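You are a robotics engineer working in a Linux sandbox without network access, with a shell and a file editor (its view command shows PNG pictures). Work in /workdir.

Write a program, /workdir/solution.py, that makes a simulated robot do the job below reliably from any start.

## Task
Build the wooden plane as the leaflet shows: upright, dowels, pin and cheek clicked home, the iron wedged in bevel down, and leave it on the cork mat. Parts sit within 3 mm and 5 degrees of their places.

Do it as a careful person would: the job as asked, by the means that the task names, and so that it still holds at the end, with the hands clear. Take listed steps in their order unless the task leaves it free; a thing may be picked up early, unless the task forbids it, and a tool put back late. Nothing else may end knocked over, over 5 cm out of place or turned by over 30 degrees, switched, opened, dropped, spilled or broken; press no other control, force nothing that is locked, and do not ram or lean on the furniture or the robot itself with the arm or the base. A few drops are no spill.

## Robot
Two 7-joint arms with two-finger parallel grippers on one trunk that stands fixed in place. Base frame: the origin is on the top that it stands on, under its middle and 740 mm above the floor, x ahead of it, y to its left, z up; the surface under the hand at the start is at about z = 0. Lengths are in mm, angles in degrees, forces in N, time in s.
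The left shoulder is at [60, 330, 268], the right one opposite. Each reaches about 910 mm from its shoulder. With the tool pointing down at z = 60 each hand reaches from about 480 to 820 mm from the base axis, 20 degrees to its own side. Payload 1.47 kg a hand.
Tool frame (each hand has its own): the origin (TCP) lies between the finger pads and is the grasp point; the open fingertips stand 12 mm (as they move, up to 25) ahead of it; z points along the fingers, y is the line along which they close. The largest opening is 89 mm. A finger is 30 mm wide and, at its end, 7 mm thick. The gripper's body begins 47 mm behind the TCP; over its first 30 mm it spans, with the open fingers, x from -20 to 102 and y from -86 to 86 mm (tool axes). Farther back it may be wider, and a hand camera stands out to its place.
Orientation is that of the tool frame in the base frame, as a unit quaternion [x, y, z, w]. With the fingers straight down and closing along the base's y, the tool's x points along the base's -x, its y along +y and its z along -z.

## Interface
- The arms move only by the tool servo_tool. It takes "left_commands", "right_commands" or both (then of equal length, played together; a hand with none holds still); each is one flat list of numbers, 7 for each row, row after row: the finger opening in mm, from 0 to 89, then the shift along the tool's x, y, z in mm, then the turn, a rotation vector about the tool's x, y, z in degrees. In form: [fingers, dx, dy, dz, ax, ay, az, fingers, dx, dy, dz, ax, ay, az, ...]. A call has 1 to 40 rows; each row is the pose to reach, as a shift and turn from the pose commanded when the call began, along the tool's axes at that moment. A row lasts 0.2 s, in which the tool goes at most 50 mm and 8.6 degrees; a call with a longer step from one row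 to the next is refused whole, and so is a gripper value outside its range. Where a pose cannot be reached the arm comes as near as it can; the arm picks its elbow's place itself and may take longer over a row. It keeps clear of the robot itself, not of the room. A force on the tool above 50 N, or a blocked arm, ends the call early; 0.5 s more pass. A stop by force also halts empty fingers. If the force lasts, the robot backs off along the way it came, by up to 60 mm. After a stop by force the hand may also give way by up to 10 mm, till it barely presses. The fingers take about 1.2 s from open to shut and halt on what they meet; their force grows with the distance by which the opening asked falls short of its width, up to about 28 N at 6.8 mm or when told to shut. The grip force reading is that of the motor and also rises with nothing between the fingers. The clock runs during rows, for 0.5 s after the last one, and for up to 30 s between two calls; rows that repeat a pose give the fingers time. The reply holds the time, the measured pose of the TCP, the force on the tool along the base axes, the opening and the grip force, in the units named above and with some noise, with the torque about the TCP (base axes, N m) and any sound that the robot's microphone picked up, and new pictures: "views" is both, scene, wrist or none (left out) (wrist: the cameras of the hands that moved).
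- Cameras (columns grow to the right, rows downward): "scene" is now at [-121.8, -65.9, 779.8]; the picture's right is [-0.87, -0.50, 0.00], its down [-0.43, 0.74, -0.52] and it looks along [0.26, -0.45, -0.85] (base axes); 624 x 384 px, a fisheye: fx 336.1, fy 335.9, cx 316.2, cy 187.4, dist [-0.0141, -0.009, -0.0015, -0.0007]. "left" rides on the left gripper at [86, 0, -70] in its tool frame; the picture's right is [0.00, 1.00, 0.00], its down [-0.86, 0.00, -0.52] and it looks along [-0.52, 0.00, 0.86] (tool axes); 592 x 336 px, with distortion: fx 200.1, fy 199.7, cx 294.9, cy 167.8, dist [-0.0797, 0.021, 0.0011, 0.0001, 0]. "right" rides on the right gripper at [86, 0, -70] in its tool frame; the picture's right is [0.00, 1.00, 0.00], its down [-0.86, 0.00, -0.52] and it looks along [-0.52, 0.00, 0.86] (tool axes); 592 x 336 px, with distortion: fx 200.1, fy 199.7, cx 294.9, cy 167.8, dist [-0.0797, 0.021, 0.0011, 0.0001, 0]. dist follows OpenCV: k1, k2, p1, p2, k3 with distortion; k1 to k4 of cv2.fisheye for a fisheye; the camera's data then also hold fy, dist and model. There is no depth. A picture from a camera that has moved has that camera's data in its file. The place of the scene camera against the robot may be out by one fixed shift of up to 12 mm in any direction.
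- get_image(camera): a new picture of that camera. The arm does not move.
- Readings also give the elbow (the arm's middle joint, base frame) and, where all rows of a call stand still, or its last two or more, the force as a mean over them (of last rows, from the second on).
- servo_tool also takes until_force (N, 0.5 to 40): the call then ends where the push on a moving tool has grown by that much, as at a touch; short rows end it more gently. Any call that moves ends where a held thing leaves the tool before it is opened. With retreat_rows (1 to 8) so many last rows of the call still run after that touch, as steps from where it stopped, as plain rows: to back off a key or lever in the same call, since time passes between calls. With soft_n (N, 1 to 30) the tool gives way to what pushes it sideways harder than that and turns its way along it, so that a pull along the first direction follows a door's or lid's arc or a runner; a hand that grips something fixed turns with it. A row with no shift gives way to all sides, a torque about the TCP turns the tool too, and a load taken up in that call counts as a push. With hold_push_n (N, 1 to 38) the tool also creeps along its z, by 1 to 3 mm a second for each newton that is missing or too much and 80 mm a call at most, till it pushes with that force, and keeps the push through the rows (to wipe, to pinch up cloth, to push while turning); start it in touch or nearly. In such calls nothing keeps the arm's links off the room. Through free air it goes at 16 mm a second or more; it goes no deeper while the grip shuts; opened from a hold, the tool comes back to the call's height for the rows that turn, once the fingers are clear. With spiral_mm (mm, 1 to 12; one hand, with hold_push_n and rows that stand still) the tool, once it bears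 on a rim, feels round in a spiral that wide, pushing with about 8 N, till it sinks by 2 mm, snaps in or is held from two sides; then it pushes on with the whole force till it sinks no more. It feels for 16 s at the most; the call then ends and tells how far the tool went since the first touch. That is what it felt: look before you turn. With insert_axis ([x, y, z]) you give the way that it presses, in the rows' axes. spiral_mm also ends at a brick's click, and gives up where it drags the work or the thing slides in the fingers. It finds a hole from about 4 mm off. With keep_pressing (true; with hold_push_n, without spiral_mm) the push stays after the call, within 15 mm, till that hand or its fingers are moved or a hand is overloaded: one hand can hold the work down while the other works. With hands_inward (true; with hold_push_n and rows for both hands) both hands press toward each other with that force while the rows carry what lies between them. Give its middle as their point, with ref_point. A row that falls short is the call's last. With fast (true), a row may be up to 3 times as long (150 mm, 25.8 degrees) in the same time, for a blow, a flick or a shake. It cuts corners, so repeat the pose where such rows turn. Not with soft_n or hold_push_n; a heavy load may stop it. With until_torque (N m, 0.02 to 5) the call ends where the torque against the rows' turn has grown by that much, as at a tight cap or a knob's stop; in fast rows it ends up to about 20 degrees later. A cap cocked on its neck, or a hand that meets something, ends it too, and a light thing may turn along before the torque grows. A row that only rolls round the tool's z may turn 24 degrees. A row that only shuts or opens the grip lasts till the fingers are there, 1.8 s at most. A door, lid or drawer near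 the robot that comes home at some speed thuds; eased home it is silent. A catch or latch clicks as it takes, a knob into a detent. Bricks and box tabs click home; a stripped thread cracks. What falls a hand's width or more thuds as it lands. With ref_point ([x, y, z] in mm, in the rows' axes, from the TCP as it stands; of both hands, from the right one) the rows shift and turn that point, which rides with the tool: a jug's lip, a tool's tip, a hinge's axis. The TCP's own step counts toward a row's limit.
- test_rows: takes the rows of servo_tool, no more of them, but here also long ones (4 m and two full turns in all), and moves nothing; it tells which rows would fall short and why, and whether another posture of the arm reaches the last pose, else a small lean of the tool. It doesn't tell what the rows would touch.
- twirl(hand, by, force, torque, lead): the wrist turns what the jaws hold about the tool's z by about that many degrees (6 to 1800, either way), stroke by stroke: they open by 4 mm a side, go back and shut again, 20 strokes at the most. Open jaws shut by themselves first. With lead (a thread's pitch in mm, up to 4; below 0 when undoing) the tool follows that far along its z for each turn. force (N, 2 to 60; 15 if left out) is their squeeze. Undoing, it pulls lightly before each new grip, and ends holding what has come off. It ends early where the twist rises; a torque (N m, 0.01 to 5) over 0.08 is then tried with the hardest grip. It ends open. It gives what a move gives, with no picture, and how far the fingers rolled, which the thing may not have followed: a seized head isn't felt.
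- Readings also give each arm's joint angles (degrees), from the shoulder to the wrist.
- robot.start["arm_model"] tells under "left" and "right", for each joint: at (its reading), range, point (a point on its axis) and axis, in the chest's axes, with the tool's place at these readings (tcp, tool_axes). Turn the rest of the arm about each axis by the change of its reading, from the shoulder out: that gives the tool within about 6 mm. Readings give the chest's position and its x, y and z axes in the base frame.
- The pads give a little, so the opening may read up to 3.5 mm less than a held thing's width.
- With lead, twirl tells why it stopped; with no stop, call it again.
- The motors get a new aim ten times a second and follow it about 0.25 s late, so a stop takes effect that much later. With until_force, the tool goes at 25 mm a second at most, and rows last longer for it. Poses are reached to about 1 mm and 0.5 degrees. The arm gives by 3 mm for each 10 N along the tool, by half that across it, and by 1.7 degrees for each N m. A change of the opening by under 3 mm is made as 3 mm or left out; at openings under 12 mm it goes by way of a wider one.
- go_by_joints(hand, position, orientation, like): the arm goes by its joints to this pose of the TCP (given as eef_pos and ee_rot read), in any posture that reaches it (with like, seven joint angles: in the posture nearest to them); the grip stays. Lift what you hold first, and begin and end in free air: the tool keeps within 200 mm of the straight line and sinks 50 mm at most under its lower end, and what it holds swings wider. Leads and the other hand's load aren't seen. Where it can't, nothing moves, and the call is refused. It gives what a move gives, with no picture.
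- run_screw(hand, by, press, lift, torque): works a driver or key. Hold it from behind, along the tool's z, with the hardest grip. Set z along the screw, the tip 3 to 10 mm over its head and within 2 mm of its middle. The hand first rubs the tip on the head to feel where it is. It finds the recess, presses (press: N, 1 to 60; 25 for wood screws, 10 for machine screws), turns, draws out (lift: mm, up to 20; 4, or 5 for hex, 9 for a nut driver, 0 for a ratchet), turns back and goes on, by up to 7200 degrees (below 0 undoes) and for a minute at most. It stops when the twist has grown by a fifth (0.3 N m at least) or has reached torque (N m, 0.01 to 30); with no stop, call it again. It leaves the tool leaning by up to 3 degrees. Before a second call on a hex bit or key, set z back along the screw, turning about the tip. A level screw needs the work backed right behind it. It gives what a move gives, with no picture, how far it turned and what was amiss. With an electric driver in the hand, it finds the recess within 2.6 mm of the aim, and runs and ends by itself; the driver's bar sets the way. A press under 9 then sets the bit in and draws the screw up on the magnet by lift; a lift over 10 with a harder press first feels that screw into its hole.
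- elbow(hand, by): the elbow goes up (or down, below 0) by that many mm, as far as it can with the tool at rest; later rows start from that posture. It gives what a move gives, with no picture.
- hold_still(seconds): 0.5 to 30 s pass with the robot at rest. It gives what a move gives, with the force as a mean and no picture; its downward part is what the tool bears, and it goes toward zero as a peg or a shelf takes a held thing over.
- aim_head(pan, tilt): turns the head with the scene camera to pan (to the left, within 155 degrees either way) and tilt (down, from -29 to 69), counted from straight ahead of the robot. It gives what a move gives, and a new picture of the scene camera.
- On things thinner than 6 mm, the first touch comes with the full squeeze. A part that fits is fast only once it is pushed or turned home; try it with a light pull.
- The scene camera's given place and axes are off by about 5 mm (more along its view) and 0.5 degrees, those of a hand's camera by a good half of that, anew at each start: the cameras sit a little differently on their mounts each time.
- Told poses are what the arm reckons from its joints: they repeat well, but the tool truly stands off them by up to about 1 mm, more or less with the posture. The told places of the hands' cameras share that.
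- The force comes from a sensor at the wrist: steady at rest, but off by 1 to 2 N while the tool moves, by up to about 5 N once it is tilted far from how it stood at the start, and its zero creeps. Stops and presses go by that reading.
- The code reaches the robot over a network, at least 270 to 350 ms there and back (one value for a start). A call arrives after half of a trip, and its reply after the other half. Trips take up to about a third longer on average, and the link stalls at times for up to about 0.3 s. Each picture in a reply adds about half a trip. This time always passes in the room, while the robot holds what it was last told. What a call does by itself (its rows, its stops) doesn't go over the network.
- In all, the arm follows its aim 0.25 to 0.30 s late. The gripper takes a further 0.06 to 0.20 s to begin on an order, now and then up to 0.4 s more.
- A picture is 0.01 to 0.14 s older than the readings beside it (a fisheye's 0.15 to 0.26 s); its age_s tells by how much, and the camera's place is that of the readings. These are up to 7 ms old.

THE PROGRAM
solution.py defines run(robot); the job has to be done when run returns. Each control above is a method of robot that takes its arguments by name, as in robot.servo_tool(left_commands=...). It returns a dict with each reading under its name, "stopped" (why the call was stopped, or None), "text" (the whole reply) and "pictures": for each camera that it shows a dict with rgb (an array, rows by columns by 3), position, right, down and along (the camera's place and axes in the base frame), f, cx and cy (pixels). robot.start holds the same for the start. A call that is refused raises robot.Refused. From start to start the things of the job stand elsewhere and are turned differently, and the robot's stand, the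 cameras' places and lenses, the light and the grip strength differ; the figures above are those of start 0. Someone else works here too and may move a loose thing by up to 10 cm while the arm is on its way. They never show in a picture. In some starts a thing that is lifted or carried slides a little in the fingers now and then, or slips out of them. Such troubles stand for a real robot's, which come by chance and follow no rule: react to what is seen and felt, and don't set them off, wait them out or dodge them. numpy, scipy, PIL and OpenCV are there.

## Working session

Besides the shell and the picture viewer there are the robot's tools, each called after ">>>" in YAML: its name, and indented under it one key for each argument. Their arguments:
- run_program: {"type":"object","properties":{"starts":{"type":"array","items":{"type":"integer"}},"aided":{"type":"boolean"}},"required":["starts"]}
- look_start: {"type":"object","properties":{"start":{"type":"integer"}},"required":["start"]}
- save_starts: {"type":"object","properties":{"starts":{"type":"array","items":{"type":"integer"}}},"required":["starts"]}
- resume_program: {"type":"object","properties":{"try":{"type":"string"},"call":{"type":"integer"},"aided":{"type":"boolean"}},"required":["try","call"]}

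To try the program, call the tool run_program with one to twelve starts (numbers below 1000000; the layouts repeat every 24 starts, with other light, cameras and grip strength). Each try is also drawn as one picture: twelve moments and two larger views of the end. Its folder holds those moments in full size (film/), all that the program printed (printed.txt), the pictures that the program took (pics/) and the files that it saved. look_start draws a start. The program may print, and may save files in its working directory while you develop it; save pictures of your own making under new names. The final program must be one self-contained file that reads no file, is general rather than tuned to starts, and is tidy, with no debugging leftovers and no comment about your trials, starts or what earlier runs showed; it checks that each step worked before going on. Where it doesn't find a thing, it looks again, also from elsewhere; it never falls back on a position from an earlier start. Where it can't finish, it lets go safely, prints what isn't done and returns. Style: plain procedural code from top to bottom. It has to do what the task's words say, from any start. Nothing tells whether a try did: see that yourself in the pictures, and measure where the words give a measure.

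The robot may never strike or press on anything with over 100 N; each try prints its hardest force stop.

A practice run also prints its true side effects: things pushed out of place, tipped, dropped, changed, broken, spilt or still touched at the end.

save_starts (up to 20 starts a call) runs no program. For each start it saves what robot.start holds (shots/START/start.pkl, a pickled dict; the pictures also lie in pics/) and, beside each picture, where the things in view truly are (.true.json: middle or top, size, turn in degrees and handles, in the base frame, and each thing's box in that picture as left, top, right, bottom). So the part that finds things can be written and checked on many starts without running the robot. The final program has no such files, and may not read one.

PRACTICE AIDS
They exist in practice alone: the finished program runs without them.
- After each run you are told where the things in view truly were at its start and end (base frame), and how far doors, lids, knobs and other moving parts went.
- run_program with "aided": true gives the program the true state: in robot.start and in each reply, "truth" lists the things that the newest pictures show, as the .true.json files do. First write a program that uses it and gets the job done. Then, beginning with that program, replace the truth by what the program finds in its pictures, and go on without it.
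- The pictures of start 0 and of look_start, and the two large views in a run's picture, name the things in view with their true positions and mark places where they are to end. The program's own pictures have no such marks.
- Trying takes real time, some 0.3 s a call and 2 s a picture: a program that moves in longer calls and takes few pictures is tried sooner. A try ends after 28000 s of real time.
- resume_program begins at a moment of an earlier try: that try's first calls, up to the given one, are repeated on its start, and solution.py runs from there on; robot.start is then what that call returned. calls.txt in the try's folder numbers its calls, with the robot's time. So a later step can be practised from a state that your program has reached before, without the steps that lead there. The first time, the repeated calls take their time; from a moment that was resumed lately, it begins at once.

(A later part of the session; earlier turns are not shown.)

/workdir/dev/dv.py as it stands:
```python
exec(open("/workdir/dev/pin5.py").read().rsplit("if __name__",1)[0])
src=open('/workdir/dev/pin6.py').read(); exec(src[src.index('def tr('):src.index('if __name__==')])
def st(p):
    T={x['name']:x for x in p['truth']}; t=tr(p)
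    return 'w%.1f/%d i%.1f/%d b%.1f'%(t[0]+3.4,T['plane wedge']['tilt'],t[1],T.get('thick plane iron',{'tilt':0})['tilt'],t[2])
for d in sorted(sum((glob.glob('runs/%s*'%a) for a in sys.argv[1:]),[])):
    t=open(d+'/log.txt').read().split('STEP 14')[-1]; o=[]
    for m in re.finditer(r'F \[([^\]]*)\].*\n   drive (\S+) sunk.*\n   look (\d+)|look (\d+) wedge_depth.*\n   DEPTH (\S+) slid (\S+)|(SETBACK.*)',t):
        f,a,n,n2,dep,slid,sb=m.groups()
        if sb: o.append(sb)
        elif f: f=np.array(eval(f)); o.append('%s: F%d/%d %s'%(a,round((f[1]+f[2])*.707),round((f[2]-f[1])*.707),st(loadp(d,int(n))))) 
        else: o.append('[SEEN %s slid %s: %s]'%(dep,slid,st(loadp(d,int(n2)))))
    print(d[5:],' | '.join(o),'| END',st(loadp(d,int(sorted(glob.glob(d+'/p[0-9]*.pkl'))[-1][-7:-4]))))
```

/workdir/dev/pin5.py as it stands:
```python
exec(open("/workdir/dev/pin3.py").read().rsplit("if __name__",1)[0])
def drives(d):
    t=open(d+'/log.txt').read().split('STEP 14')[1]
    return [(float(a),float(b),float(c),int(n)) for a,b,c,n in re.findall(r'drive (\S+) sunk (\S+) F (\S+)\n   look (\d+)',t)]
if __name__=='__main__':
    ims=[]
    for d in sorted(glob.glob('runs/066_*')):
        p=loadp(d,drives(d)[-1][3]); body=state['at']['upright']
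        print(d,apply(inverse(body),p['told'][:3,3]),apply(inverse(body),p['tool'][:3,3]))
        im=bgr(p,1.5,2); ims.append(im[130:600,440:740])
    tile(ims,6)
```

```bash
cd /workdir; python dev/dv.py 077; for d in runs/077*; do awk -v d=$d '/==== STEP/{s=$3} /SETBACK|DROPPED/{print d, s, $0}' $d/log.txt; done
```

```text
077_start254 [SEEN -3.8 slid -1.3: w-2.4/49 i1.6/43 b0.0] | [SEEN 0.2 slid 1.8: w0.7/50 i1.3/44 b0.0] | END w0.7/50 i1.3/44 b0.0
077_start262 [SEEN -4.3 slid -0.5: w-2.1/49 i2.7/43 b0.0] | [SEEN 0.4 slid 2.3: w1.8/50 i0.9/44 b0.0] | END w1.8/50 i0.9/44 b0.0
runs/077_start262 2    DROPPED [ 270.3 -393.5  136.8]
runs/077_start262 2 ==== SETBACK the part slipped out of the fingers
```

```bash
cd /workdir && cat dev/final.sh && ls src src_v9 && diff -r src src_v9; bash dev/final.sh; md5sum solution.py src_v9/solution_final.txt; wc solution.py
```

```text
#!/bin/bash
cd /workdir
cat src/[0-9]*.py | grep -v -E '^\s*(log\(|look\(\); watch\(\)|watch(_all)?\(\))' > solution.py
python -c "import ast;ast.parse(open('/workdir/solution.py').read())"
grep -n -E 'log\(|watch|truth' solution.py | grep -v np.log
wc -l solution.py
src:
10_base.py
20_cam.py
30_holes.py
40_outline.py
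50_find.py
55_rod.py
57_loose.py
60_steps.py
90_run.py

src_v9:
10_base.py
20_cam.py
30_holes.py
40_outline.py
50_find.py
55_rod.py
57_loose.py
60_steps.py
90_run.py
solution_final.txt
Only in src_v9: solution_final.txt
1690 solution.py
77db4e59bc3eab357b628f7d89b9f464  solution.py
77db4e59bc3eab357b628f7d89b9f464  src_v9/solution_final.txt
 1690 10811 82072 solution.py
```

```bash
cd /workdir && cat solution.py | sed -n 1,420p
```

```text
"""Builds the wooden plane with the right arm and its hand camera.

Lengths are in mm, angles in degrees, forces in N; poses are 4 x 4 matrices.
A wooden part's frame has x toward the toe, y up from the sole and z across the plane,
from the cherry cheek toward the walnut one, with z = 0 on the face that the part lies on.
The frames of the iron and the wedge lie in the middle of their undersides, with x toward the thin end.
The upright body's frame lies in the middle of its sole, with x toward the toe and z up.
"""
import itertools

import cv2
import numpy as np
from scipy.optimize import least_squares, minimize
from scipy.spatial import ConvexHull
from scipy.spatial.transform import Rotation

COLUMN = np.array([60.0, -330.0])
SHOULDER = np.array([60.0, -330.0, 268.0])
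WRIST = np.array([0.0, 0.0, -247.0])
CAMERA = np.array([86.0, 0.0, -70.0])
MAST = [((-50, -28, 0), (76, 28, 120)), ((-40, -25, 120), (35, 25, 400))]
WALL_Y = -730.0
LEAFLET_HALF, LEAFLET_DEPTH, LEAFLET_HEIGHT = 210.0, 96.5, 265.0
MAT_TOP, REST_TOP, ROD = 4.0, 16.0, 55.0
HOLES = np.array([[76, 30], [54, 14], [-26, 16], [-72, 24], [6.9, 35]], float)
SLOTS = [68, 34, -34, -68, 0]
HEEL_END = [(-67, 52), (-87, 44), (-95, 24), (-95, 0)]
TOE_END = [(95, 0), (95, 30), (89, 45), (73, 52)]
WOOD = {
    "cherry": {"outline": HEEL_END + TOE_END, "thick": 9, "seat": 0, "holes": [0, 1, 2, 3, 4]},
    "heel": {"outline": HEEL_END + [(20, 0), (-32, 52)], "thick": 40, "seat": 9, "holes": [2, 3]},
    "toe": {"outline": TOE_END + [(51, 52), (28, 3), (28, 0)], "thick": 40, "seat": 9, "holes": [0, 1]},
    "walnut": {"outline": HEEL_END + TOE_END, "thick": 9, "seat": 49, "holes": [0, 1, 2, 3, 4]},
}
# ln(red / green) and ln(green / blue), counted from those of the blue table.
TINTS = {"cherry": (0.62, 0.58), "walnut": (0.445, 0.38), "heel": (0.40, 0.49), "toe": (0.40, 0.49),
         "block": (0.305, 0.465), "dowel": (0.265, 0.355), "iron": (0.18, 0.17), "leaflet": (0.18, 0.17),
         "cork": (0.46, 0.66)}

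state = {}


class Setback(Exception):
    """What spoilt one try at a step."""


# ---------------------------------------------------------------- geometry

def shift(x, y, z):
    pose = np.eye(4)
    pose[:3, 3] = x, y, z
    return pose


def turn(x=0.0, y=0.0, z=0.0):
    """The turn by this rotation vector."""
    pose = np.eye(4)
    pose[:3, :3] = cv2.Rodrigues(np.radians(np.array([x, y, z], float)))[0]
    return pose


def flat(x, y, z, yaw):
    return shift(x, y, z) @ turn(z=yaw)


def down(yaw=0.0, lean=0.0):
    """Fingers down with the camera looking toward yaw; a positive lean tips them that way."""
    return turn(z=yaw) @ turn(y=180.0 - lean)


def polar(bearing, radius, height, yaw=0.0, lean=0.0):
    """A tool pose counted from the arm's column; at yaw 0 the camera looks toward the column."""
    return flat(*COLUMN, height, bearing) @ shift(radius, 0, 0) @ down(180 + yaw, lean)


def inverse(pose):
    return np.linalg.inv(pose)


def apply(pose, points):
    return np.asarray(points, float) @ pose[:3, :3].T + pose[:3, 3]


def rotation_vector(pose):
    return Rotation.from_matrix(pose[:3, :3]).as_rotvec(degrees=True)


def yaw_of(pose):
    return float(np.degrees(np.arctan2(pose[1, 0], pose[0, 0])))


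def wrap(angle):
    return (angle + 180.0) % 360.0 - 180.0


def apart(first, second):
    """The distance and the angle between two poses."""
    return (float(np.linalg.norm(first[:3, 3] - second[:3, 3])),
            float(np.linalg.norm(rotation_vector(inverse(first) @ second))))


def raised(pose, height):
    return shift(0, 0, height) @ pose


def unit(vector):
    return np.asarray(vector, float) / np.linalg.norm(vector)


def prism(outline, low, high):
    return np.array([(x, y, z) for z in (low, high) for x, y in outline], float)


def rectangle(half_x, half_y):
    return [(-half_x, -half_y), (half_x, -half_y), (half_x, half_y), (-half_x, half_y)]


def ring(radius, count):
    angles = np.linspace(0, 2 * np.pi, count, endpoint=False)
    return radius * np.c_[np.cos(angles), np.sin(angles)]


def tip_ahead(width):
    """How far the fingertips stand ahead of the TCP at this opening."""
    return float(np.sqrt(55.0 ** 2 - (width / 2 - 9.0) ** 2) - 30.5)


# ---------------------------------------------------------------- the arm's model

def joint_chain(angles):
    """The tool's pose, and a point and the axis of each joint, at these joint angles."""
    model = state["model"]
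    carried, points, axes = shift(*state["chest"]), [], []
    for point, axis, reading, angle in zip(model["point"], model["axis"], model["at"], angles):
        point, axis = np.array(point), unit(axis)
        points.append(apply(carried, point))
        axes.append(carried[:3, :3] @ axis)
        carried = carried @ shift(*point) @ turn(*(axis * (angle - reading))) @ shift(*-point)
    tool = shift(*model["tcp"])
    tool[:3, :3] = Rotation.from_matrix(np.array(model["tool_axes"]).T).as_matrix()
    return carried @ tool, np.array(points), np.array(axes)


def solve_joints(pose, swivel):
    """Joint angles for a pose with the third joint at swivel, or None."""
    wrist = apply(pose, WRIST)[:2] - COLUMN
    angles = np.array([np.degrees(np.arctan2(wrist[1], wrist[0])), -20, 0, 145, 0, 55, 0], float)
    tool, _, axes = joint_chain(angles)
    angles[6] = rotation_vector(pose @ inverse(tool)) @ axes[6]
    for _ in range(80):
        angles[2] += np.clip(swivel - angles[2], -6, 6)
        tool, points, axes = joint_chain(angles)
        error = np.r_[pose[:3, 3] - tool[:3, 3], 200 * np.radians(rotation_vector(pose @ inverse(tool)))]
        if np.linalg.norm(error) < 0.2 and abs(angles[2] - swivel) < 1e-6:
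            return np.r_[wrap(angles[:3]), angles[3], wrap(angles[4:])]
        jacobian = np.vstack([np.cross(axes, tool[:3, 3] - points).T, 200 * axes.T])
        jacobian[:, 2] = 0
        step = np.degrees(jacobian.T @ np.linalg.solve(jacobian @ jacobian.T + 25 * np.eye(6), error))
        angles += step * min(1.0, 15 / (np.abs(step).max() + 1e-9))
    return None


def posture_for(poses):
    """The strain of the posture that stays farthest off the joints' ends at these poses, and its first angles."""
    low = np.array([-165, -70, -165, 20, -120, 12, -155])
    high = np.array([165, 70, 165, 174, 120, 150, 155])
    best, least = None, np.inf
    for swivel in (0, 35, -35, 70, -70):
        strain, solutions = 0.04 * abs(swivel), []
        for pose in poses:
            angles = solve_joints(pose, swivel) if strain < least else None
            if angles is None:
                strain = np.inf
                break
            over = np.maximum(low - angles, 0) + np.maximum(angles - high, 0)
            strain += over @ [1, 0.2, 1, 1, 0.2, 0.2, 0.5] + 0.003 * abs(angles[6]) + 5 * max(angles[3] - 180, 0)
            solutions.append(angles)
        if strain < least:
            best, least = solutions[0], strain
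    return least, best


def hand_corners(opening):
    """Points in the tool's frame that span the fingers, the camera and the wrist."""
    finger, knuckle = opening / 2 + 8, opening / 2 + 42
    corners = [(x, y, z) for x in (-18, 18) for y, z in ((finger, tip_ahead(opening)), (knuckle, -47), (knuckle, -77))]
    corners += [(x, 33, z) for x in (-33, 33) for z in (-150, -295)]
    corners += [(102, 25, -47), (105, 25, -100), (47, 0, -295), (-47, 0, -295)]
    return np.array([(x, side * y, z) for x, y, z in corners for side in (-1, 1)])


def room_at(points):
    """How far each of the points stays from the wall, the column, the mast and the leaflet."""
    room = np.minimum(points[:, 1] - WALL_Y, np.linalg.norm(points[:, :2] - COLUMN, axis=1) - 45)
    for low, high in MAST:
        room = np.minimum(room, np.maximum(np.subtract(low, points), np.subtract(points, high)).max(1))
    if "leaflet" in state["at"]:
        x, y, z = apply(inverse(state["at"]["leaflet"]), points).T
        room = np.minimum(room, np.max([z * LEAFLET_DEPTH / LEAFLET_HEIGHT - y, np.abs(x) - LEAFLET_HALF,
                                        z - LEAFLET_HEIGHT], axis=0))
    return room


def awkwardness(pose, opening):
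    """How near a tool pose brings the arm to its joints' ends, to its own column and to the room."""
    off_column = np.linalg.norm(apply(pose, hand_corners(89))[:, :2] - COLUMN, axis=1).min()
    return (posture_for([pose])[0] + 2 * max(10 - room_at(apply(pose, hand_corners(opening))).min(), 0)
            + 2 * max(72 - off_column, 0))


def grip_costs(grips, places, opening):
    """For each grip, a tool pose in a part's frame, how awkward it is with the part at these places."""
    return np.array([0.3 * rank + sum(awkwardness(place @ grip, opening) for place in places)
                     for rank, grip in enumerate(grips)])


def between(start, end, step=30.0, step_turn=6.0):
    """Evenly spaced poses on the straight way from start to end."""
    distance, angle = apart(start, end)
    count = int(max(1, np.ceil(distance / step), np.ceil(angle / step_turn)))
    change = inverse(start) @ end
    return [start @ shift(*(change[:3, 3] * k / count)) @ turn(*(rotation_vector(change) * k / count))
            for k in range(1, count + 1)]


def curve(start, end, lift, outward, level):
    """Poses on a curve round the arm's column; its middle is lifted, bowed outward and levelled as told."""
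    ends = []
    for pose in (start, end):
        x, y = pose[:2, 3] - COLUMN
        bearing, yaw = np.degrees(np.arctan2(y, x)), np.degrees(np.arctan2(-pose[0, 1], pose[1, 1]))
        tilt = rotation_vector(inverse(down(yaw)) @ pose)
        ends.append(np.array([bearing, np.hypot(x, y), pose[2, 3], wrap(yaw - bearing - 180), *tilt]))
    ends[0][3] = wrap(ends[0][3] + state["roll"]) - state["roll"]
    poses = []
    for along in np.linspace(0, 1, 25):
        bearing, radius, height, yaw, *tilt = ends[0] + (ends[1] - ends[0]) * along
        bow = min(1.0, 1.3 * np.sin(np.pi * along))
        poses.append(polar(bearing, radius + outward * bow, height + lift * bow, yaw)
                     @ turn(*(np.array(tilt) * (1 - level * bow))))
    return poses


def way(start, end):
    """Rows from one hover to another that keep the hand and its load clear, and the arm from folding up."""
    corners = np.vstack([hand_corners(state["opening"])] + ([state["held"]["corners"]] if state["held"] else []))

    def trouble(bows):
        cost = 0.1 * bows[0] + 0.1 * abs(bows[1]) + 5 * bows[2]
        for pose in curve(start, end, *bows):
            points = apply(pose, corners)
            cost += 3 * max(15 - room_at(points).min(), 0) + max(state["clear height"] - points[:, 2].min(), 0)
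            cost += max(230 - np.linalg.norm(apply(pose, WRIST) - SHOULDER), 0)
        return cost

    poses = [start]
    for pose in curve(start, end, *min(itertools.product((0, 40, 90), (0, -30, 30), (0, 1)), key=trouble)):
        distance, angle = apart(poses[-1], pose)
        if distance > 15 or angle > 3:
            poses += between(poses[-1], pose, 40, 8)
    return poses[1:] + between(poses[-1], end)


# ---------------------------------------------------------------- moving

def measured(reply, hand="right"):
    pose = shift(*reply[hand + "_eef_pos"])
    pose[:3, :3] = Rotation.from_quat(reply[hand + "_ee_rot"]).as_matrix()
    return pose


def take_in(reply):
    state["tool"] = state["aim"] = measured(reply)
    state["left"] = measured(reply, "left")
    state["width"], state["force"] = reply["right_width"], np.array(reply["right_wrist_force"])
    state["roll"] = reply["right_joint angles"][6]
    state["heard"] += str(reply.get("heard") or "")
    return reply


def rows_for(poses, start, opening):
    rows = []
    for pose in poses:
        change = inverse(start) @ pose
        rows += [opening, *change[:3, 3], *rotation_vector(change)]
    return [float(value) for value in rows]


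def follow(poses, rest=1, **options):
    """Plays the poses as rows, repeats the last one rest times, and tells why it stopped early, if it did."""
    poses = list(poses) + [poses[-1]] * rest
    while True:
        start, part, poses = state["aim"], poses[:40], poses[40:]
        rows = rows_for(part, start, state["opening"])
        stopped = take_in(state["robot"].servo_tool(right_commands=rows, **options))["stopped"] or ""
        if "row's line" in stopped:
            line = [pose for a, b in zip([start] + part, part) for pose in between(a, b, 0.25)]
            state["aim"] = min(line, key=lambda pose: np.linalg.norm(pose[:3, 3] - state["tool"][:3, 3]))
        elif not stopped:
            state["aim"] = part[-1]
        if state["held"] and ("left the tool" in stopped or state["width"] < state["held"]["width"] - 4):
            state["let go"], state["held"] = state["tool"], None
            raise Setback("the part slipped out of the fingers")
        if stopped or not poses:
            return stopped


def glide(poses):
    """Follows poses through free air and tells whether the last one was reached."""
    for _ in range(2):
        stopped = follow(poses)
        distance, angle = apart(poses[-1], state["tool"])
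        if not stopped and distance < 2 and angle < 2:
            return True
        state["aim"] = state["tool"]
        if stopped or distance > 15:
            break
        poses = between(state["aim"], poses[-1])
    return False


def move(pose, step=30.0):
    if not glide(between(state["aim"], pose, step)):
        raise Setback("the hand was kept from a pose")


def feel(pose, force, step=3.0):
    """Goes straight toward a pose and tells whether the push grew by force on the way."""
    return bool(follow(between(state["aim"], pose, step, step), rest=2, until_force=force))


def set_fingers(opening):
    state["opening"] = opening
    follow([state["aim"]], rest=2)


def reach_of(*poses):
    """Whether the arm reaches the poses "now", only "in another posture", or "not at all"."""
    text = state["robot"].test_rows(right_commands=rows_for(poses, state["aim"], state["opening"]))["text"]
    return "now" if "fall short" not in text else "not at all" if "no clear posture" in text else "in another posture"


def take_posture(pose, *later):
    """Goes by the joints to a pose, in a posture that suits the later poses too; tells whether it got there."""
    like = posture_for([pose, *later])[1]
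    if like is not None:
        try:
            take_in(state["robot"].go_by_joints(
                hand="right", position=[float(v) for v in pose[:3, 3]],
                orientation=[float(v) for v in Rotation.from_matrix(pose[:3, :3]).as_quat()],
                like=[float(v) for v in like]))
        except state["robot"].Refused:
            pass
    return apart(pose, state["tool"])[0] < 60 and glide(between(state["aim"], pose))


def travel(pose, *later):
    """Goes from one hover to another; tells whether it got there with the later poses in reach."""
    if glide(way(state["aim"], pose)):
        reach = reach_of(*later) if later else "now"
        if reach != "in another posture":
            return reach == "now"
    return take_posture(pose, *later) and (not later or reach_of(*later) == "now")


# ---------------------------------------------------------------- the hand camera

def look():
    """A new picture of the hand camera, taken at rest."""
    told = state["robot"].get_image(camera="right")["pictures"]["right"]
    pose = shift(*told["position"])
    pose[:3, :3] = np.array([told["right"], told["down"], told["along"]], float).T
    return develop({"rgb": np.asarray(told["rgb"], np.float32), "told": pose, "tool": state["tool"],
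                    "lens": np.array([told["f"], told["fy"], told["cx"], told["cy"]], float),
                    "dist": np.array(told["dist"], float), "width": state["width"]})


def develop(picture):
    """Adds the tint of each pixel, and a mask of the pixels that the hand itself does not cover."""
    logs = np.log(cv2.GaussianBlur(picture["rgb"], (0, 0), 0.7) + 4)
    tint = np.dstack([logs[..., 0] - logs[..., 1], logs[..., 1] - logs[..., 2]])
    if "blue" not in state:
        bluest = np.median(tint[tint.sum(-1) < np.percentile(tint.sum(-1), 15)], 0)
        state["blue"] = np.median(tint[np.linalg.norm(tint - bluest, axis=-1) < 0.1], 0)
    picture["tint"] = tint - state["blue"]
    picture["clear"] = np.pad(np.ones(np.array(tint.shape[:2]) - 4, np.float32), 2)
    picture["clear"][int(project(picture, apply(picture["tool"], [38, 0, -52]))[1]) - 2:] = 0
    half, tip = picture["width"] / 2, tip_ahead(picture["width"])
    profiles = [[(half - 1, tip + 1), (half + 8, tip + 1), (half - 1, tip - 45), (half + 16, tip - 45)],
                [(half - 1, tip - 40), (half + 22, tip - 36), (min(half, 20) - 1, -52), (half + 36, -52)]]
    for profile, side in itertools.product(profiles, (-1, 1)):
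        picture = masked(picture, apply(picture["tool"], [(x, side * y, z) for x in (-17, 18) for y, z in profile]))
    return picture


def masked(picture, corners):
    """The picture with a convex solid taken out of its clear pixels."""
    hull = cv2.convexHull(project(picture, corners).astype(np.int32))
    clear = cv2.fillConvexPoly(picture["clear"].copy(), hull, 0)
    return {**picture, "clear": cv2.polylines(clear, [hull], True, 0, 4)}


def camera_pose(picture, mount=None):
    mount = state["mount"] if mount is None else mount
    return picture["told"] @ shift(*mount[:3]) @ turn(*mount[3:])


def project(picture, points, mount=None):
    """The pixels of points in the base frame; those outside the lens' field land far off."""
    local = apply(inverse(camera_pose(picture, mount)), points)
    depth = np.maximum(local[..., 2], 1e-3)
    x, y = np.clip(local[..., 0] / depth, -3, 3), np.clip(local[..., 1] / depth, -3, 3)
    k1, k2, p1, p2, k3 = picture["dist"]
    r2 = x * x + y * y
    radial = 1 + k1 * r2 + k2 * r2 ** 2 + k3 * r2 ** 3
    fx, fy, cx, cy = picture["lens"]
    return np.stack([fx * (x * radial + 2 * p1 * x * y + p2 * (r2 + 2 * x * x)) + cx,
                     fy * (y * radial + p1 * (r2 + 2 * y * y) + 2 * p2 * x * y) + cy], -1)
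```

```bash
cd /workdir && cat src/60_steps.py
```

```text
# ---------------------------------------------------------------- handling parts

UP = np.array([0.0, 0.0, 1.0])
PECKS = [(x, y, 0.0) for x, y in [(0, 0), *ring(1.4, 6), *ring(2.7, 12)]]


def pinch(x, y, height, yaw, lean, width):
    """The grip whose fingertips stand at x, y of a part's frame, with their lower corners at height."""
    tips = shift(x, y, height + 15 * abs(np.sin(np.radians(lean))))
    return tips @ down(yaw, lean) @ shift(0, 0, -tip_ahead(width))


def edge_grips(places, height):
    """Grips across a wooden part's sole and top, each given as (x, yaw, lean)."""
    return [pinch(x, 26, height, yaw, lean, 52) for x, yaw, lean in places]


def grasp(pose, grip, width, corners, play=16):
    """Comes down on a part and shuts the fingers on it; gives the grip as it came out."""
    state["opening"], across = width + play, (pose @ grip)[:3, 1]
    move(shift(*55 * unit(UP - across * across[2])) @ pose @ grip)
    if feel(pose @ grip, 8) and state["tool"][2, 3] > (pose @ grip)[2, 3] + 3:
        raise Setback("the fingers met something on their way down")
    set_fingers(max(width - 12, 0))
    if abs(state["width"] - width) > 2.5:
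        raise Setback("the fingers did not close on the part")
    x, _, z = (inverse(pose @ grip) @ state["tool"])[:3, 3]
    grip = grip @ shift(x, 0, z)
    state["held"] = {"grip": grip, "width": width, "corners": apply(inverse(grip), corners), "source": state["aim"]}
    return grip


def release(hover):
    """Takes the push off the tool, opens the fingers and draws back to a hover."""
    if state["width"] > state["opening"] + 3:
        state["let go"] = state["tool"]
    state["held"] = None
    follow([state["tool"]], rest=2)
    set_fingers(min(state["width"] + 16, 89))
    clear = shift(*(hover[:3, 3] - state["aim"][:3, 3]) * 0.4) @ state["aim"]
    glide(between(state["aim"], clear, 8) + between(clear, hover))


def feed(seat, back, mouth, offsets, early=2.5):
    """Feeds the held part toward its seat, from back, till it is past the mouth; gives the seat that took it.

    A touch that comes sooner than early before the mouth means that the part has slid.
    """
    if feel(shift(*back * (mouth + 5)) @ seat, 5):
        raise Setback("the part has slid in the fingers")
    for offset in offsets:
        place = shift(*offset) @ seat
        move(shift(*back * (mouth + 5)) @ place, 4)
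        for force, least in ((5, 0.9), (10, 2.5)):
            touched = feel(shift(*back * (mouth - 4.5)) @ place, force, 1)
            depth = mouth - (state["tool"][:3, 3] - place[:3, 3]) @ back
            log("   feed", np.array(offset), "depth %.1f" % depth)
            if not touched or depth > 2.5:
                return place
            if depth < -early:
                raise Setback("the part has slid in the fingers")
            if depth < least:
                break
    move(shift(*back * (mouth + 5)) @ seat, 4)
    raise Setback("the part did not find its way in")


def clear_hand():
    """Lays a held part down where it was taken, and raises the open hand."""
    if state["held"]:
        source, lowest = state["held"]["source"], apply(state["aim"], state["held"]["corners"])[:, 2].min()
        glide(between(state["aim"], raised(state["aim"], max(state["clear height"] - lowest, 5)), 10))
        travel(raised(source, 85))
        move(raised(source, 30))
        feel(raised(source, -4), 5)
    release(raised(state["tool"], np.clip(150 - state["tool"][2, 3], 10, 100)))


def prod(point, direction, tool, force, depth):
    """Pushes with the shut fingertips on a point, along a direction; tool gives their orientation."""
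    def at(ahead):
        return shift(*(point + direction * ahead - tool[:3, 3])) @ tool @ shift(0, 0, -tip_ahead(0))

    state["opening"] = 0
    travel(raised(at(-25), 30), at(0))
    move(at(-12), 10)
    feel(at(depth), force, 1)
    move(at(-25), 10)
    move(raised(at(-25), 50))


# ---------------------------------------------------------------- picking up what has fallen

# The middle of a part's grips, other places for them along its x, and the fingertips' heights over that middle.
HOLDS = {
    "heel": ((-50, 26, 20), (0, -10), (3, 10)),
    "toe": ((62, 26, 20), (0,), (3, 10)),
    "walnut": ((0, 26, 4.5), (0, 25, -25, 50, -50), (-7, -3.5)),
    "iron": ((0, 0, 2), (0, -25, 25, -45), (-5, -1.5)),
    "wedge": ((-15, 0, 7), (0, -15), (-6, -2)),
}


def untried(tools):
    return [tool for tool in tools if all(max(apart(tool, other)) > 10 for other in state["tried"])]


def pick_up(pose, choices, corners, targets=(None,)):
    """Lifts a loose part by the first of the choices, as (width, tool poses), that the arm reaches; gives the grip."""
    height = state["clear height"] + 13
    for target, (width, tools) in itertools.product(targets, choices):
        state["opening"] = width + 14
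        grip = hover_over(pose, [inverse(pose) @ tool for tool in untried(tools)], target, height)
        if grip is not None:
            state["tried"].append(pose @ grip)
            grip = grasp(pose, grip, width, corners, 14)
            move(raised(pose @ grip, height), 10)
            return grip
    return None


def set_down(choices, back, up):
    """Sets the held part down with the first of the choices of tool poses that the arm reaches, and draws back."""
    for tools in choices:
        tool = hover_over(np.eye(4), tools, None, state["clear height"] + 5)
        if tool is not None:
            move(raised(tool, 20), 10)
            feel(raised(tool, -6), 3, 2)
            release(raised(state["tool"] @ shift(0, 0, -back), up))
            move(raised(state["aim"], 66 - up))
            return
    raise Setback("there is no room to set the fallen part down")


def rod_grips(rod, radius, tops):
    """Choices of free tool poses on a fallen rod; the first ones let it be stood up at once."""
    def grips(alongs, yaws, leans, width):
        tools = [flat(*apply(rod, [0, 0, ROD / 2 + along]), yaw_of(rod @ turn(y=-90)) + yaw)
                 @ pinch(ahead, 0, -radius - 1, 0, lean, width)
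                 for (lean, ahead), along, yaw in itertools.product(leans, alongs, yaws)]
        return free_of(tops, tools, width + 14)

    lies, standing = rod[2, 2] < 0.2, [(20, 0), (13, 0)]
    tools = grips((16, 9), [180], standing, 2 * radius) + (grips((-16, -9), [0], standing, 2 * radius) if lies else [])
    others = [(0, 0), (0, 10), (0, -10), (20, 11), (-20, -11), (35, 11), (-35, -11)]
    return [(2 * radius, [tool for tool in tools if awkwardness(tool, 24) < 25]),
            (2 * radius, grips((0, 15, -15), (0, 180), others, 2 * radius)),
            (ROD, grips([0], (90, -90), others, ROD) if lies else [])]


def stand_rod(number):
    """Finds a rod that has left the fingers, stands it on the cherry cheek if it has fallen, and gives its place."""
    corners = rod_solid(number)[1]
    radius, body, tops = corners[:, 0].max(), state["at"]["body"], tops_of_things()
    stands = [body @ flat(x, 38, 9, yaw) for x in (-48, 34) for yaw in range(0, 360, 20)]
    lying = shift(-ROD / 2, 0, radius) @ turn(y=90)
    beds = [body @ flat(14, y, 9, yaw) @ lying for y in (34, 42) for yaw in (0, 180)]
    beds += [state["at"]["mat"] @ flat(30, y, MAT_TOP, yaw) @ lying for y in (-85, 85) for yaw in range(0, 360, 45)]
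    sockets = [body @ shift(*HOLES[number], 0), state["at"]["block"] @ shift(SLOTS[number], 0, 0)]
    for _ in range(4):
        rod = seek(rod_in, number, [0, 0, ROD / 2], [state["let go"], *sockets], 110)
        if rod is None:
            raise Setback("the rod that left the fingers was not found")
        if rod[2, 2] > 0.95:
            place = apply(rod, [0, 0, ROD / 2])[:2]
            return shift(*place, tops[np.linalg.norm(tops[:, :2] - place, axis=1) < 2.5, 2].max(initial=11) - 5)
        grip = pick_up(rod, rod_grips(rod, radius, tops), corners)
        if grip is None:
            raise Setback("there is no room for the fingers at the fallen rod")
        if rod[2, 2] < 0.2 and grip[2, 0] < 0:
            grip = turn(x=180) @ shift(0, 0, -ROD) @ grip
        choices = [[place @ grip for place in places] for places in (stands, beds)]
        set_down((free_of(tops, tools, state["width"] + 16) for tools in choices), 30, 65)
    raise Setback("the fallen rod does not stay on its end")


def frame_across(point, across):
    """The frame at a point whose y is this direction, with its z as near to up as that allows."""
    frame, up = shift(*point), unit(UP - across * across[2])
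    frame[:3, :3] = np.array([np.cross(across, up), across, up]).T
    return frame


def part_grips(name, pose, tops):
    """Choices of free tool poses across a fallen part's y or z, whichever lies more level first."""
    (x, y, z), alongs, heights = HOLDS[name]
    corners, choices = shape_of(name)[0][0][1], []
    for axis in sorted((1, 2), key=lambda axis: abs(pose[2, axis]) - 0.1 * axis):
        width, tools = 15 if (name, axis) == ("wedge", 2) else np.ptp(corners[:, axis]), []
        leans = (0, -18, 18, -35, 35, -50, 50) if abs(pose[2, axis]) < 0.75 else ()
        for lean, along, yaw in itertools.product(leans, alongs, (0, 180)):
            frame = frame_across(apply(pose, [x + along, y, z]), pose[:3, axis])
            deepest_first = [frame @ pinch(0, 0, height, yaw, lean, width) for height in heights]
            tools += free_of(tops, deepest_first, width + 14, 15)[:1]
        choices.append((width, tools))
    return choices


def landings(name, part, grip, tops):
    """Free tool poses that set a held part down, turned as given, on the table to the left of the mat."""
    part = shift(*-apply(part, HOLDS[name][0])) @ part
    height = -apply(part, shape_of(name)[0][0][1])[:, 2].min()
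    spots = np.vstack([polar(62, 240, 0)[:2, 3] + ring(radius, count) for radius, count in ((0, 1), (40, 6))])
    tools = [flat(*spot, height, yaw) @ part @ grip for spot in spots for yaw in range(0, 360, 30)]
    return free_of(tops, [tool for tool in tools if room_at(apply(tool, [WRIST]))[0] > 100], state["width"] + 16, 5)


def lies_at_site(name, grips):
    """Whether a part is seen where it was first taken, either way round."""
    site, state["opening"] = state["sites"][name], 89
    pose = None if hover_over(site, grips, None, 100) is None else spot(look(), name, site)
    return pose is not None and any(max(apart(pose @ turn(z=yaw), site)) < 8 for yaw in (0, 180))


def retrieve(name, seat, grips, width):
    """Lays a part that has left the fingers face up and clear; gives the grips that suit it, none if it is seated."""
    site, middle, tops = state["sites"][name], shift(*HOLDS[name][0]), tops_of_things(name)
    for _ in range(5):
        if lies_at_site(name, grips):
            return grips
        pose = seek(tumbled_pose, name, middle[:3, 3], [state["let go"], site @ middle, seat @ middle], 190)
        if pose is None:
            return grips
        if all(np.less(apart(pose @ middle, seat @ middle), (6, 8))):
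            return []
        level = pose[2, 2] > 0.999 and abs(laid(name, pose)[2, 3] - pose[2, 3]) < 5
        if level:
            pose = state["at"][name] = laid(name, pose)
            if max(apart(pose @ middle, site @ middle)) < 15:
                return grips
            easy = [grip for grip in grips
                    if free_of(tops, [pose @ grip], width + 16) and awkwardness(pose @ grip, 68) < 40]
            if easy and (name in WOOD or pose[2, 3] > REST_TOP - 1):
                return easy
        homes = [site] if name not in ("heel", "toe") and pose[2, 2] > 0.7 else []
        grip = pick_up(pose, part_grips(name, pose, tops), shape_of(name)[0][0][1], homes + [None])
        if grip is None and level:
            return grips
        if grip is None:
            raise Setback("there is no room for the fingers at the fallen part")
        axis = 1 if abs(grip[1, 1]) > 0.7 else 2
        face_up = [[home @ grip for home in homes], landings(name, np.eye(4), grip, tops)]
        if axis == 1 and any(face_up):
            set_down(face_up, 0, 65)
        else:
            tipped = turn(x=56) @ inverse(frame_across(pose[:3, 3], pose[:3, axis])) @ pose
            set_down([landings(name, tipped, grip, tops)], 55, 0)
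    raise Setback("the fallen part does not come to lie face up")


# ---------------------------------------------------------------- the leaflet's steps

def bring(name, grips, width, target, corners):
    """Carries a thing low over the mat to the target, where the arm can work on it."""
    for _ in range(4):
        pose, grip = locate(name, grips, target, 70 if name == "upright" else 100)
        distance, angle = apart(pose, target)
        if distance < 5 and angle < 3:
            return
        grip = grasp(pose, grip, width, corners)
        move(raised(pose @ grip, 8), 4)
        move(raised(target @ grip, 6), 10)
        feel(raised(target @ grip, -3), 5, 1)
        release(raised(target @ grip, 80))
        state["at"][name] = target
    raise Setback("it does not stay where it is set down")


def lay_body(name="body", slack=20):
    """Lays the cherry cheek, with all that is on it, where the arm can work on all of it."""
    site = state["at"]["mat"] @ flat(68, 0, MAT_TOP, -90)
    distance, angle = apart(state["at"][name], site)
    if name == "cherry" or distance > slack or angle > 10:
        places = [(side * x, yaw + side * skew, lean) for x, skew in ((50, 0), (60, 0), (60, 12))
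                  for lean in (-15, -25, -35, -45) for side, yaw in ((1, 0), (-1, 180))]
        bring(name, edge_grips(places, 1.5), 52, site, wood_solid("cherry")[1])
    state["at"]["body"] = state["at"][name]


def end_miss(picture, end):
    """How far the held rod's chamfered end is seen off this point along the fingers' width, as a level shift."""
    toward, misses = unit((picture["told"][:3, 3] - end) * [1, 1, 0]), np.arange(-11, 14, 0.2)
    tints = sample(picture["tint"], project(picture, end + (2.7 + misses[:, None]) * toward))
    rod, beyond = np.median(tints[:20], 0), np.median(tints[-20:], 0)
    miss = misses[np.cumsum((tints - (rod + beyond) / 2) @ (rod - beyond)).argmax()]
    return toward * miss * (np.linalg.norm(rod - beyond) > 0.15)


def reach_rod(number, hold):
    """Hovers over a rod that stands in its slot, or that has been stood up after a fall; gives the tool pose on it."""
    radius = rod_solid(number)[1][:, 0].max()
    if state["tries"] == 0 or state["tries"] % 2:
        block, grip = locate("block", [flat(SLOTS[number], 0, 8, yaw) @ hold for yaw in (0, 180)], height=75)
        if state["tries"] == 0 or hole_centre(look(), block @ shift(SLOTS[number], 0, 24), radius + 0.5) is None:
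            return block @ grip
    locate("body", [shift(*HOLES[number], 3) @ hold], height=75)
    place = stand_rod(number)
    tools = [place @ turn(z=yaw) @ hold for yaw in range(0, 360, 30)]
    tool = hover_over(np.eye(4), untried(free_of(tops_of_things(), tools, 2 * radius + 16)), None, 75)
    if tool is None:
        raise Setback("the rod stands out of the hand's reach")
    state["tried"].append(tool)
    return tool


def fit_rod(number):
    """Takes a dowel or the pin from its slot in the block and clicks it into its hole in the cherry cheek."""
    lay_body()
    state["in block"].discard(number)
    name, corners = rod_solid(number)
    in_cheek, hold = shift(*HOLES[number], 3), shift(0, 0, ROD) @ down(0, -15 if number < 2 else 15)
    tool = reach_rod(number, hold)
    grip = grasp(tool @ inverse(hold), hold, np.ptp(corners[:, 0]), corners)
    move(raised(tool, 78), 10)
    body, _ = locate("body", [in_cheek @ grip], height=75)
    beside = body @ shift(0, 10, 6) @ in_cheek @ grip
    move(raised(beside, 16), 15)
    if not feel(raised(beside, -14), 3, 2):
        raise Setback("the rod's end did not meet the cheek")
    log("   probe %.1f" % (state["tool"][2, 3] - beside[2, 3]))
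    length = state["tool"][2, 3] - beside[2, 3]
    move(raised(state["aim"], 5), 5)
    miss = end_miss(look(), raised(state["tool"] @ inverse(grip), -length)[:3, 3])
    log("   end miss", miss); watch()
    seat = shift(*(length * UP - miss)) @ body @ in_cheek @ grip
    move(raised(seat, 11), 5)
    state["heard"] = ""
    seat = feed(seat, UP, 6, PECKS)
    for force in (24, 32):
        if "snap" not in state["heard"]:
            feel(raised(seat, -force * 0.42), force - max(state["force"][2], 0), 1)
    if "snap" not in state["heard"]:
        raise Setback("no click was heard")
    state["built"].append((name, apply(in_cheek, corners)))
    release(raised(seat, 75))


def lower_wood(name, grips):
    """Slides a block or the walnut cheek down over the rods; the cheek is pressed till it clicks."""
    lay_body()
    part = WOOD[name]
    mouth = 58 - part["seat"]
    _, grip = locate(name, grips, raised(state["at"]["body"], part["seat"]))
    body, _ = locate("body", [raised(grip, part["seat"])])
    source, grip = locate(name, grips, raised(body, part["seat"]))
    grip = grasp(source, grip, 52, wood_solid(name)[1])
    state["sites"].setdefault(name, source)
    state["survey"] = [masked(picture, apply(source, wood_solid(name)[1])) for picture in state["survey"]]
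    move(raised(source @ grip, 80), 15)
    seat = raised(body, part["seat"]) @ grip
    if not travel(raised(seat, mouth + 18), seat):
        raise Setback("the arm did not get over the body")
    look(); watch()
    state["heard"] = ""
    seat = feed(seat, UP, mouth, PECKS)
    held, state["held"] = state["held"], None
    if name == "walnut":
        feel(raised(seat, -14), 30, 1)
    else:
        feel(raised(seat, -4), 8)
    log("   seat %.1f" % (state["tool"][2, 3] - seat[2, 3]))
    if "snap" not in state["heard"] and state["tool"][2, 3] - seat[2, 3] > mouth - 3 and state["width"] > 48:
        state["held"] = held
        raise Setback("it did not come down on its seat")
    release(raised(seat, 100))
    _, alike = share(look(), name, apply(body, inner_points(part["outline"], part["seat"] + part["thick"])))
    log("   CHECK", name, "%.2f" % alike); watch()
    if alike < 0.5 and "snap" not in state["heard"]:
        raise Setback("it is not seen on the body")


def fit_wood(name, places):
    """Puts a block or the walnut cheek on the body, unless it has slipped onto its seat."""
    grips = edge_grips(places, 1.5 if name == "walnut" else 20)
    if name in state["sites"]:
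        grips = retrieve(name, raised(state["at"]["body"], WOOD[name]["seat"]), grips, 52)
    if grips:
        lower_wood(name, grips)
    state["built"].append(wood_solid(name, WOOD[name]["seat"]))


def press_walnut():
    """Presses on the walnut cheek if it has not clicked yet."""
    for x in (0, -45, 55):
        if "snap" not in state["heard"]:
            body = state["at"]["body"]
            prod(apply(body, [x, 22, 58]), -UP, body @ down(180, 0), 35, 16)
    if "snap" not in state["heard"]:
        raise Setback("no click was heard")


def roll_over():
    """Rolls the body over the edge of its sole with the shut fingertips, which stroke up its top as they push."""
    def pushing(angle, gap):
        _, y, z = apply(turn(x=angle), [0, 52, 49])
        return pinch(3, y + gap, z - 8, 180, -25, 0)

    locate("body", [pushing(0, -26)], height=85)
    lay_body(slack=12)
    body, _ = locate("body", [pushing(0, -26)], height=85)
    set_fingers(0)
    move(raised(body @ pushing(0, 18), 35))
    if feel(body @ pushing(0, 18), 6):
        raise Setback("the fingers met something on their way down")
    stroke = [body @ pushing(angle, np.interp(angle, (0, 30), (16, 8))) for angle in np.linspace(0, 55, 19)]
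    follow(stroke, until_force=10)
    move(raised(state["aim"], 60))
    set_fingers(89)
    upright = spot(look(), "upright", body @ shift(0, -33, 0))
    if upright is None:
        raise Setback("the body did not roll onto its sole")
    state["at"]["upright"] = upright


def set_upright():
    grips = [shift(x, 0, 42) @ down(180, -35) for x in (-20, -35, -50, -65)]
    bring("upright", grips, 58, state["at"]["mat"] @ flat(86, 0, MAT_TOP, -90), prism(rectangle(95, 29), 0, 52))


def on_bed(name, bed):
    """The pose of a blade whose thick end is seen on the bed, or None."""
    picture, (thick_end, thin_end) = look(), (BLADES[name][side * BLADES[name][:, 0] > 0] for side in (-1, 1))
    butt = [(name, np.vstack([thick_end, 0.65 * thick_end + 0.35 * thin_end]))]
    seen, fitting = best_fit(fit_outline([picture], butt, bed @ shift(x, 0, 0)) for x in (0, -10, -20, -30))
    log("   CHECK", name, (inverse(bed) @ seen)[:3, 3], "%.2f" % fitting); watch()
    return seen if fitting > 0.5 and abs((inverse(bed) @ seen)[1, 3]) < 5 and apart(bed, seen)[1] < 8 else None


def leave_on_bed(name, bed):
    """Lets go of a blade in the throat and gives its pose there."""
    release(raised(state["tool"] @ shift(0, 0, -30), 40))
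    seen = on_bed(name, bed)
    if seen is None:
        raise Setback("it is not seen in the body")
    return seen


def feed_blade(name, grips, bed):
    """Takes a blade from its rest and feeds it down the bed into the throat; gives the bed as felt, and the grip."""
    mouth, near, lift = (71.5, -18, 1.2) if name == "iron" else (54, -6.7, 0.5)
    source, grip = locate(name, grips, bed, 80)
    if name == "iron" and source[2, 3] < REST_TOP - 1:
        grip = raised(grip, 4)
    grip = grasp(source, grip, 38, BLADES[name])
    state["sites"].setdefault(name, source)
    move(raised(source @ grip, 10), 4)
    move(raised(source @ grip, 105), 15)
    back, across = -bed[:3, 0], bed[:3, 1]
    seat = bed @ shift(0, 0, 1.8) @ grip
    if not travel(raised(shift(*back * (mouth + 8)) @ seat, 45), seat):
        raise Setback("the arm did not get over the body")
    move(shift(*back * (mouth + 8)) @ seat, 10)
    look(); watch()
    place = feed(seat, back, mouth - 3, [across * 1.2 * side for side in (0, 1, -1, 2, -2, 3, -3)], early=4.5)
    bed = shift(*(place[:3, 3] - seat[:3, 3])) @ bed
    state["held"], state["clear height"] = None, 102.0
    feel(bed @ shift(near, 0, lift) @ grip, 8, 2)
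    if name == "iron":
        feel(bed @ shift(0, 0, -0.5) @ grip, 5, 1)
    return bed, grip


def lay_in_throat(name, grips):
    """Lays a blade in the throat, unless it has slipped in; gives its place, the grip and its pose as seen."""
    bed = locate("upright", [shift(-20, 0, 42) @ down(180, -35)], height=90)[0] @ IN_BODY[name]
    if name in state["sites"]:
        grip = hover_over(bed, grips, None, 80)
        if grip is None:
            raise Setback("the arm did not get over the body")
        seen = on_bed(name, bed)
        if seen is not None:
            return bed, grip, seen
        grips = retrieve(name, bed, grips, 38)
        if not grips:
            hover_over(bed, [grip], None, 80)
            return bed, grip, bed
    bed, grip = feed_blade(name, grips, bed)
    return bed, grip, leave_on_bed(name, bed)


def grasp_in_throat(name, pose, grip):
    """Grips a blade that the body bears, so that it is never carried off from there."""
    grip = grasp(pose, grip, 38, BLADES[name])
    state["held"], state["clear height"] = None, 102.0
    return grip


def fit_iron():
    """Slides the iron down the bed, bevel down, till its edge stands on the mat."""
    grips = [pinch(-45, 0, -3.5, 180, -15, 38), pinch(-53, 0, -3, 0, 0, 38), pinch(-53, 0, -5, 0, -15, 38)]
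    bed, grip, seen = lay_in_throat("iron", grips)
    for _ in range(3):
        if (inverse(bed) @ seen)[0, 3] > -4:
            state["built"].append(("iron", apply(inverse(STAND) @ IN_BODY["iron"], BLADES["iron"])))
            return
        feel(bed @ shift(0, 0, -0.5) @ grasp_in_throat("iron", seen, grip), 5, 1)
        seen = leave_on_bed("iron", bed)
    raise Setback("it does not go down to the sole")


def tint_ends(picture, name, pose):
    """How far along a pose's x, from its y axis, the named thing's tint ends."""
    near, far = (project(picture, apply(pose, [(x, y, 0) for y in range(-10, 11, 2)])) for x in (0, 1))
    scale = np.linalg.norm(far - near, axis=1)
    offsets = edges_near(picture, likeness(picture, name), near, (far - near) / scale[:, None], 14)[0]
    return float(np.median(offsets / scale))


def wedge_depth(bed, seen):
    """The wedge's place, as the pin shows it, and how far past that place its butt is seen."""
    picture, pin = look(), bed @ inverse(IN_BODY["wedge"]) @ shift(HOLES[4, 0], 0, HOLES[4, 1])
    x, _, z = apply(inverse(pin), picture["told"][:3, 3])
    slid = tint_ends(picture, "pin", pin @ shift(5 * np.hypot(x, z) / z, 0, 0))
    bed = shift(*pin[:3, 0] * slid) @ bed
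    depth = (inverse(bed) @ seen)[0, 3]
    depth -= tint_ends(picture, "wedge", bed @ flat(depth - 44, 0, 0, 180))
    log("   DEPTH %.1f slid %.1f" % (depth, slid)); watch()
    return bed, depth


def drive_wedge(bed, depth, grip):
    """Grips the wedge where it rests in the throat, and takes it to its place under the pin.

    A loose iron slides forward on the mat and off the foot of the bed. So the wedge that lies on it is
    rocked up against the pin, till its tip has levered the iron back, and comes down flat as it goes in.
    """
    def tilted(along, pivot, rate):
        return bed @ shift(along + pivot, 0, 0) @ turn(y=rate * np.clip(3 - along, 0, 8)) @ shift(-pivot, 0, 0)

    grip = grasp_in_throat("wedge", tilted(depth, -10, -0.3), grip)
    rocked = [raised(tilted(along, 45, 0.45), -1) @ grip for along in np.linspace(depth, 0.6, 10)]
    follow(between(state["aim"], rocked[0], 1.5, 1.5) + rocked + [bed @ shift(0.6, 0, 0) @ grip], 2, until_force=12)
    log("   drive 0 sunk 0 F 0")
    look(); watch()


def fit_wedge():
    """Sets the wedge between the iron and the pin, as deep as the leaflet shows it."""
    grips = [pinch(-30, 0, 1, yaw, lean, 38) for yaw, lean in ((180, -15), (0, 0), (0, -15), (0, 10))]
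    bed, grip, seen = lay_in_throat("wedge", grips)
    bed, depth = wedge_depth(bed, seen)
    for _ in range(4):
        drive_wedge(bed, depth, grip)
        bed, depth = wedge_depth(bed, leave_on_bed("wedge", bed))
        if abs(depth) < 0.9:
            return
    raise Setback("it does not stay in its place")


def raise_hands():
    """Brings both hands up and clear of the leaflet, and the left one out of the way."""
    over = shift(state["left"][0, 3] - 40, state["left"][1, 3], 380) @ down()
    poses = between(state["left"], over, 40) + between(over, shift(330, 220, 420) @ down(), 40)
    if take_in(state["robot"].servo_tool(left_commands=rows_for(poses, state["left"], 89.0)))["stopped"]:
        raise Setback("the left hand was stopped")
    x, y, z = state["tool"][:3, 3]
    move(shift(min(x, 370), y, max(z, 360 if x > 300 else 300)) @ down())


def look_around():
    find_surroundings()
    calibrate()
    find_surroundings()
    survey((80, 45, -45, -85))


STEPS = [
    ("raise the hands", raise_hands),
    ("look around", look_around),
    ("lay out the cherry cheek", lay_body, "cherry"),
    ("click in the first dowel", fit_rod, 0),
    ("click in the second dowel", fit_rod, 1),
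    ("click in the third dowel", fit_rod, 2),
    ("click in the fourth dowel", fit_rod, 3),
    ("click in the pin", fit_rod, 4),
    ("fit the heel block", fit_wood, "heel", [(-50, yaw, lean) for yaw in (0, 180) for lean in (10, -10, 25, -25)]),
    ("fit the toe block", fit_wood, "toe", [(62, yaw, lean) for yaw in (0, 180) for lean in (10, -10, 25, -25)]),
    ("put on the walnut cheek", fit_wood, "walnut",
     [(-10, 180, -15), (-30, 180, -15), (-30, 180, -5), (0, 180, 0), (15, 180, 15), (30, 180, 10), (10, 180, 25)]),
    ("click the walnut cheek home", press_walnut),
    ("roll the body upright", roll_over),
    ("set the body square on the mat", set_upright),
    ("put in the iron", fit_iron),
    ("wedge the iron in", fit_wedge),
]
```

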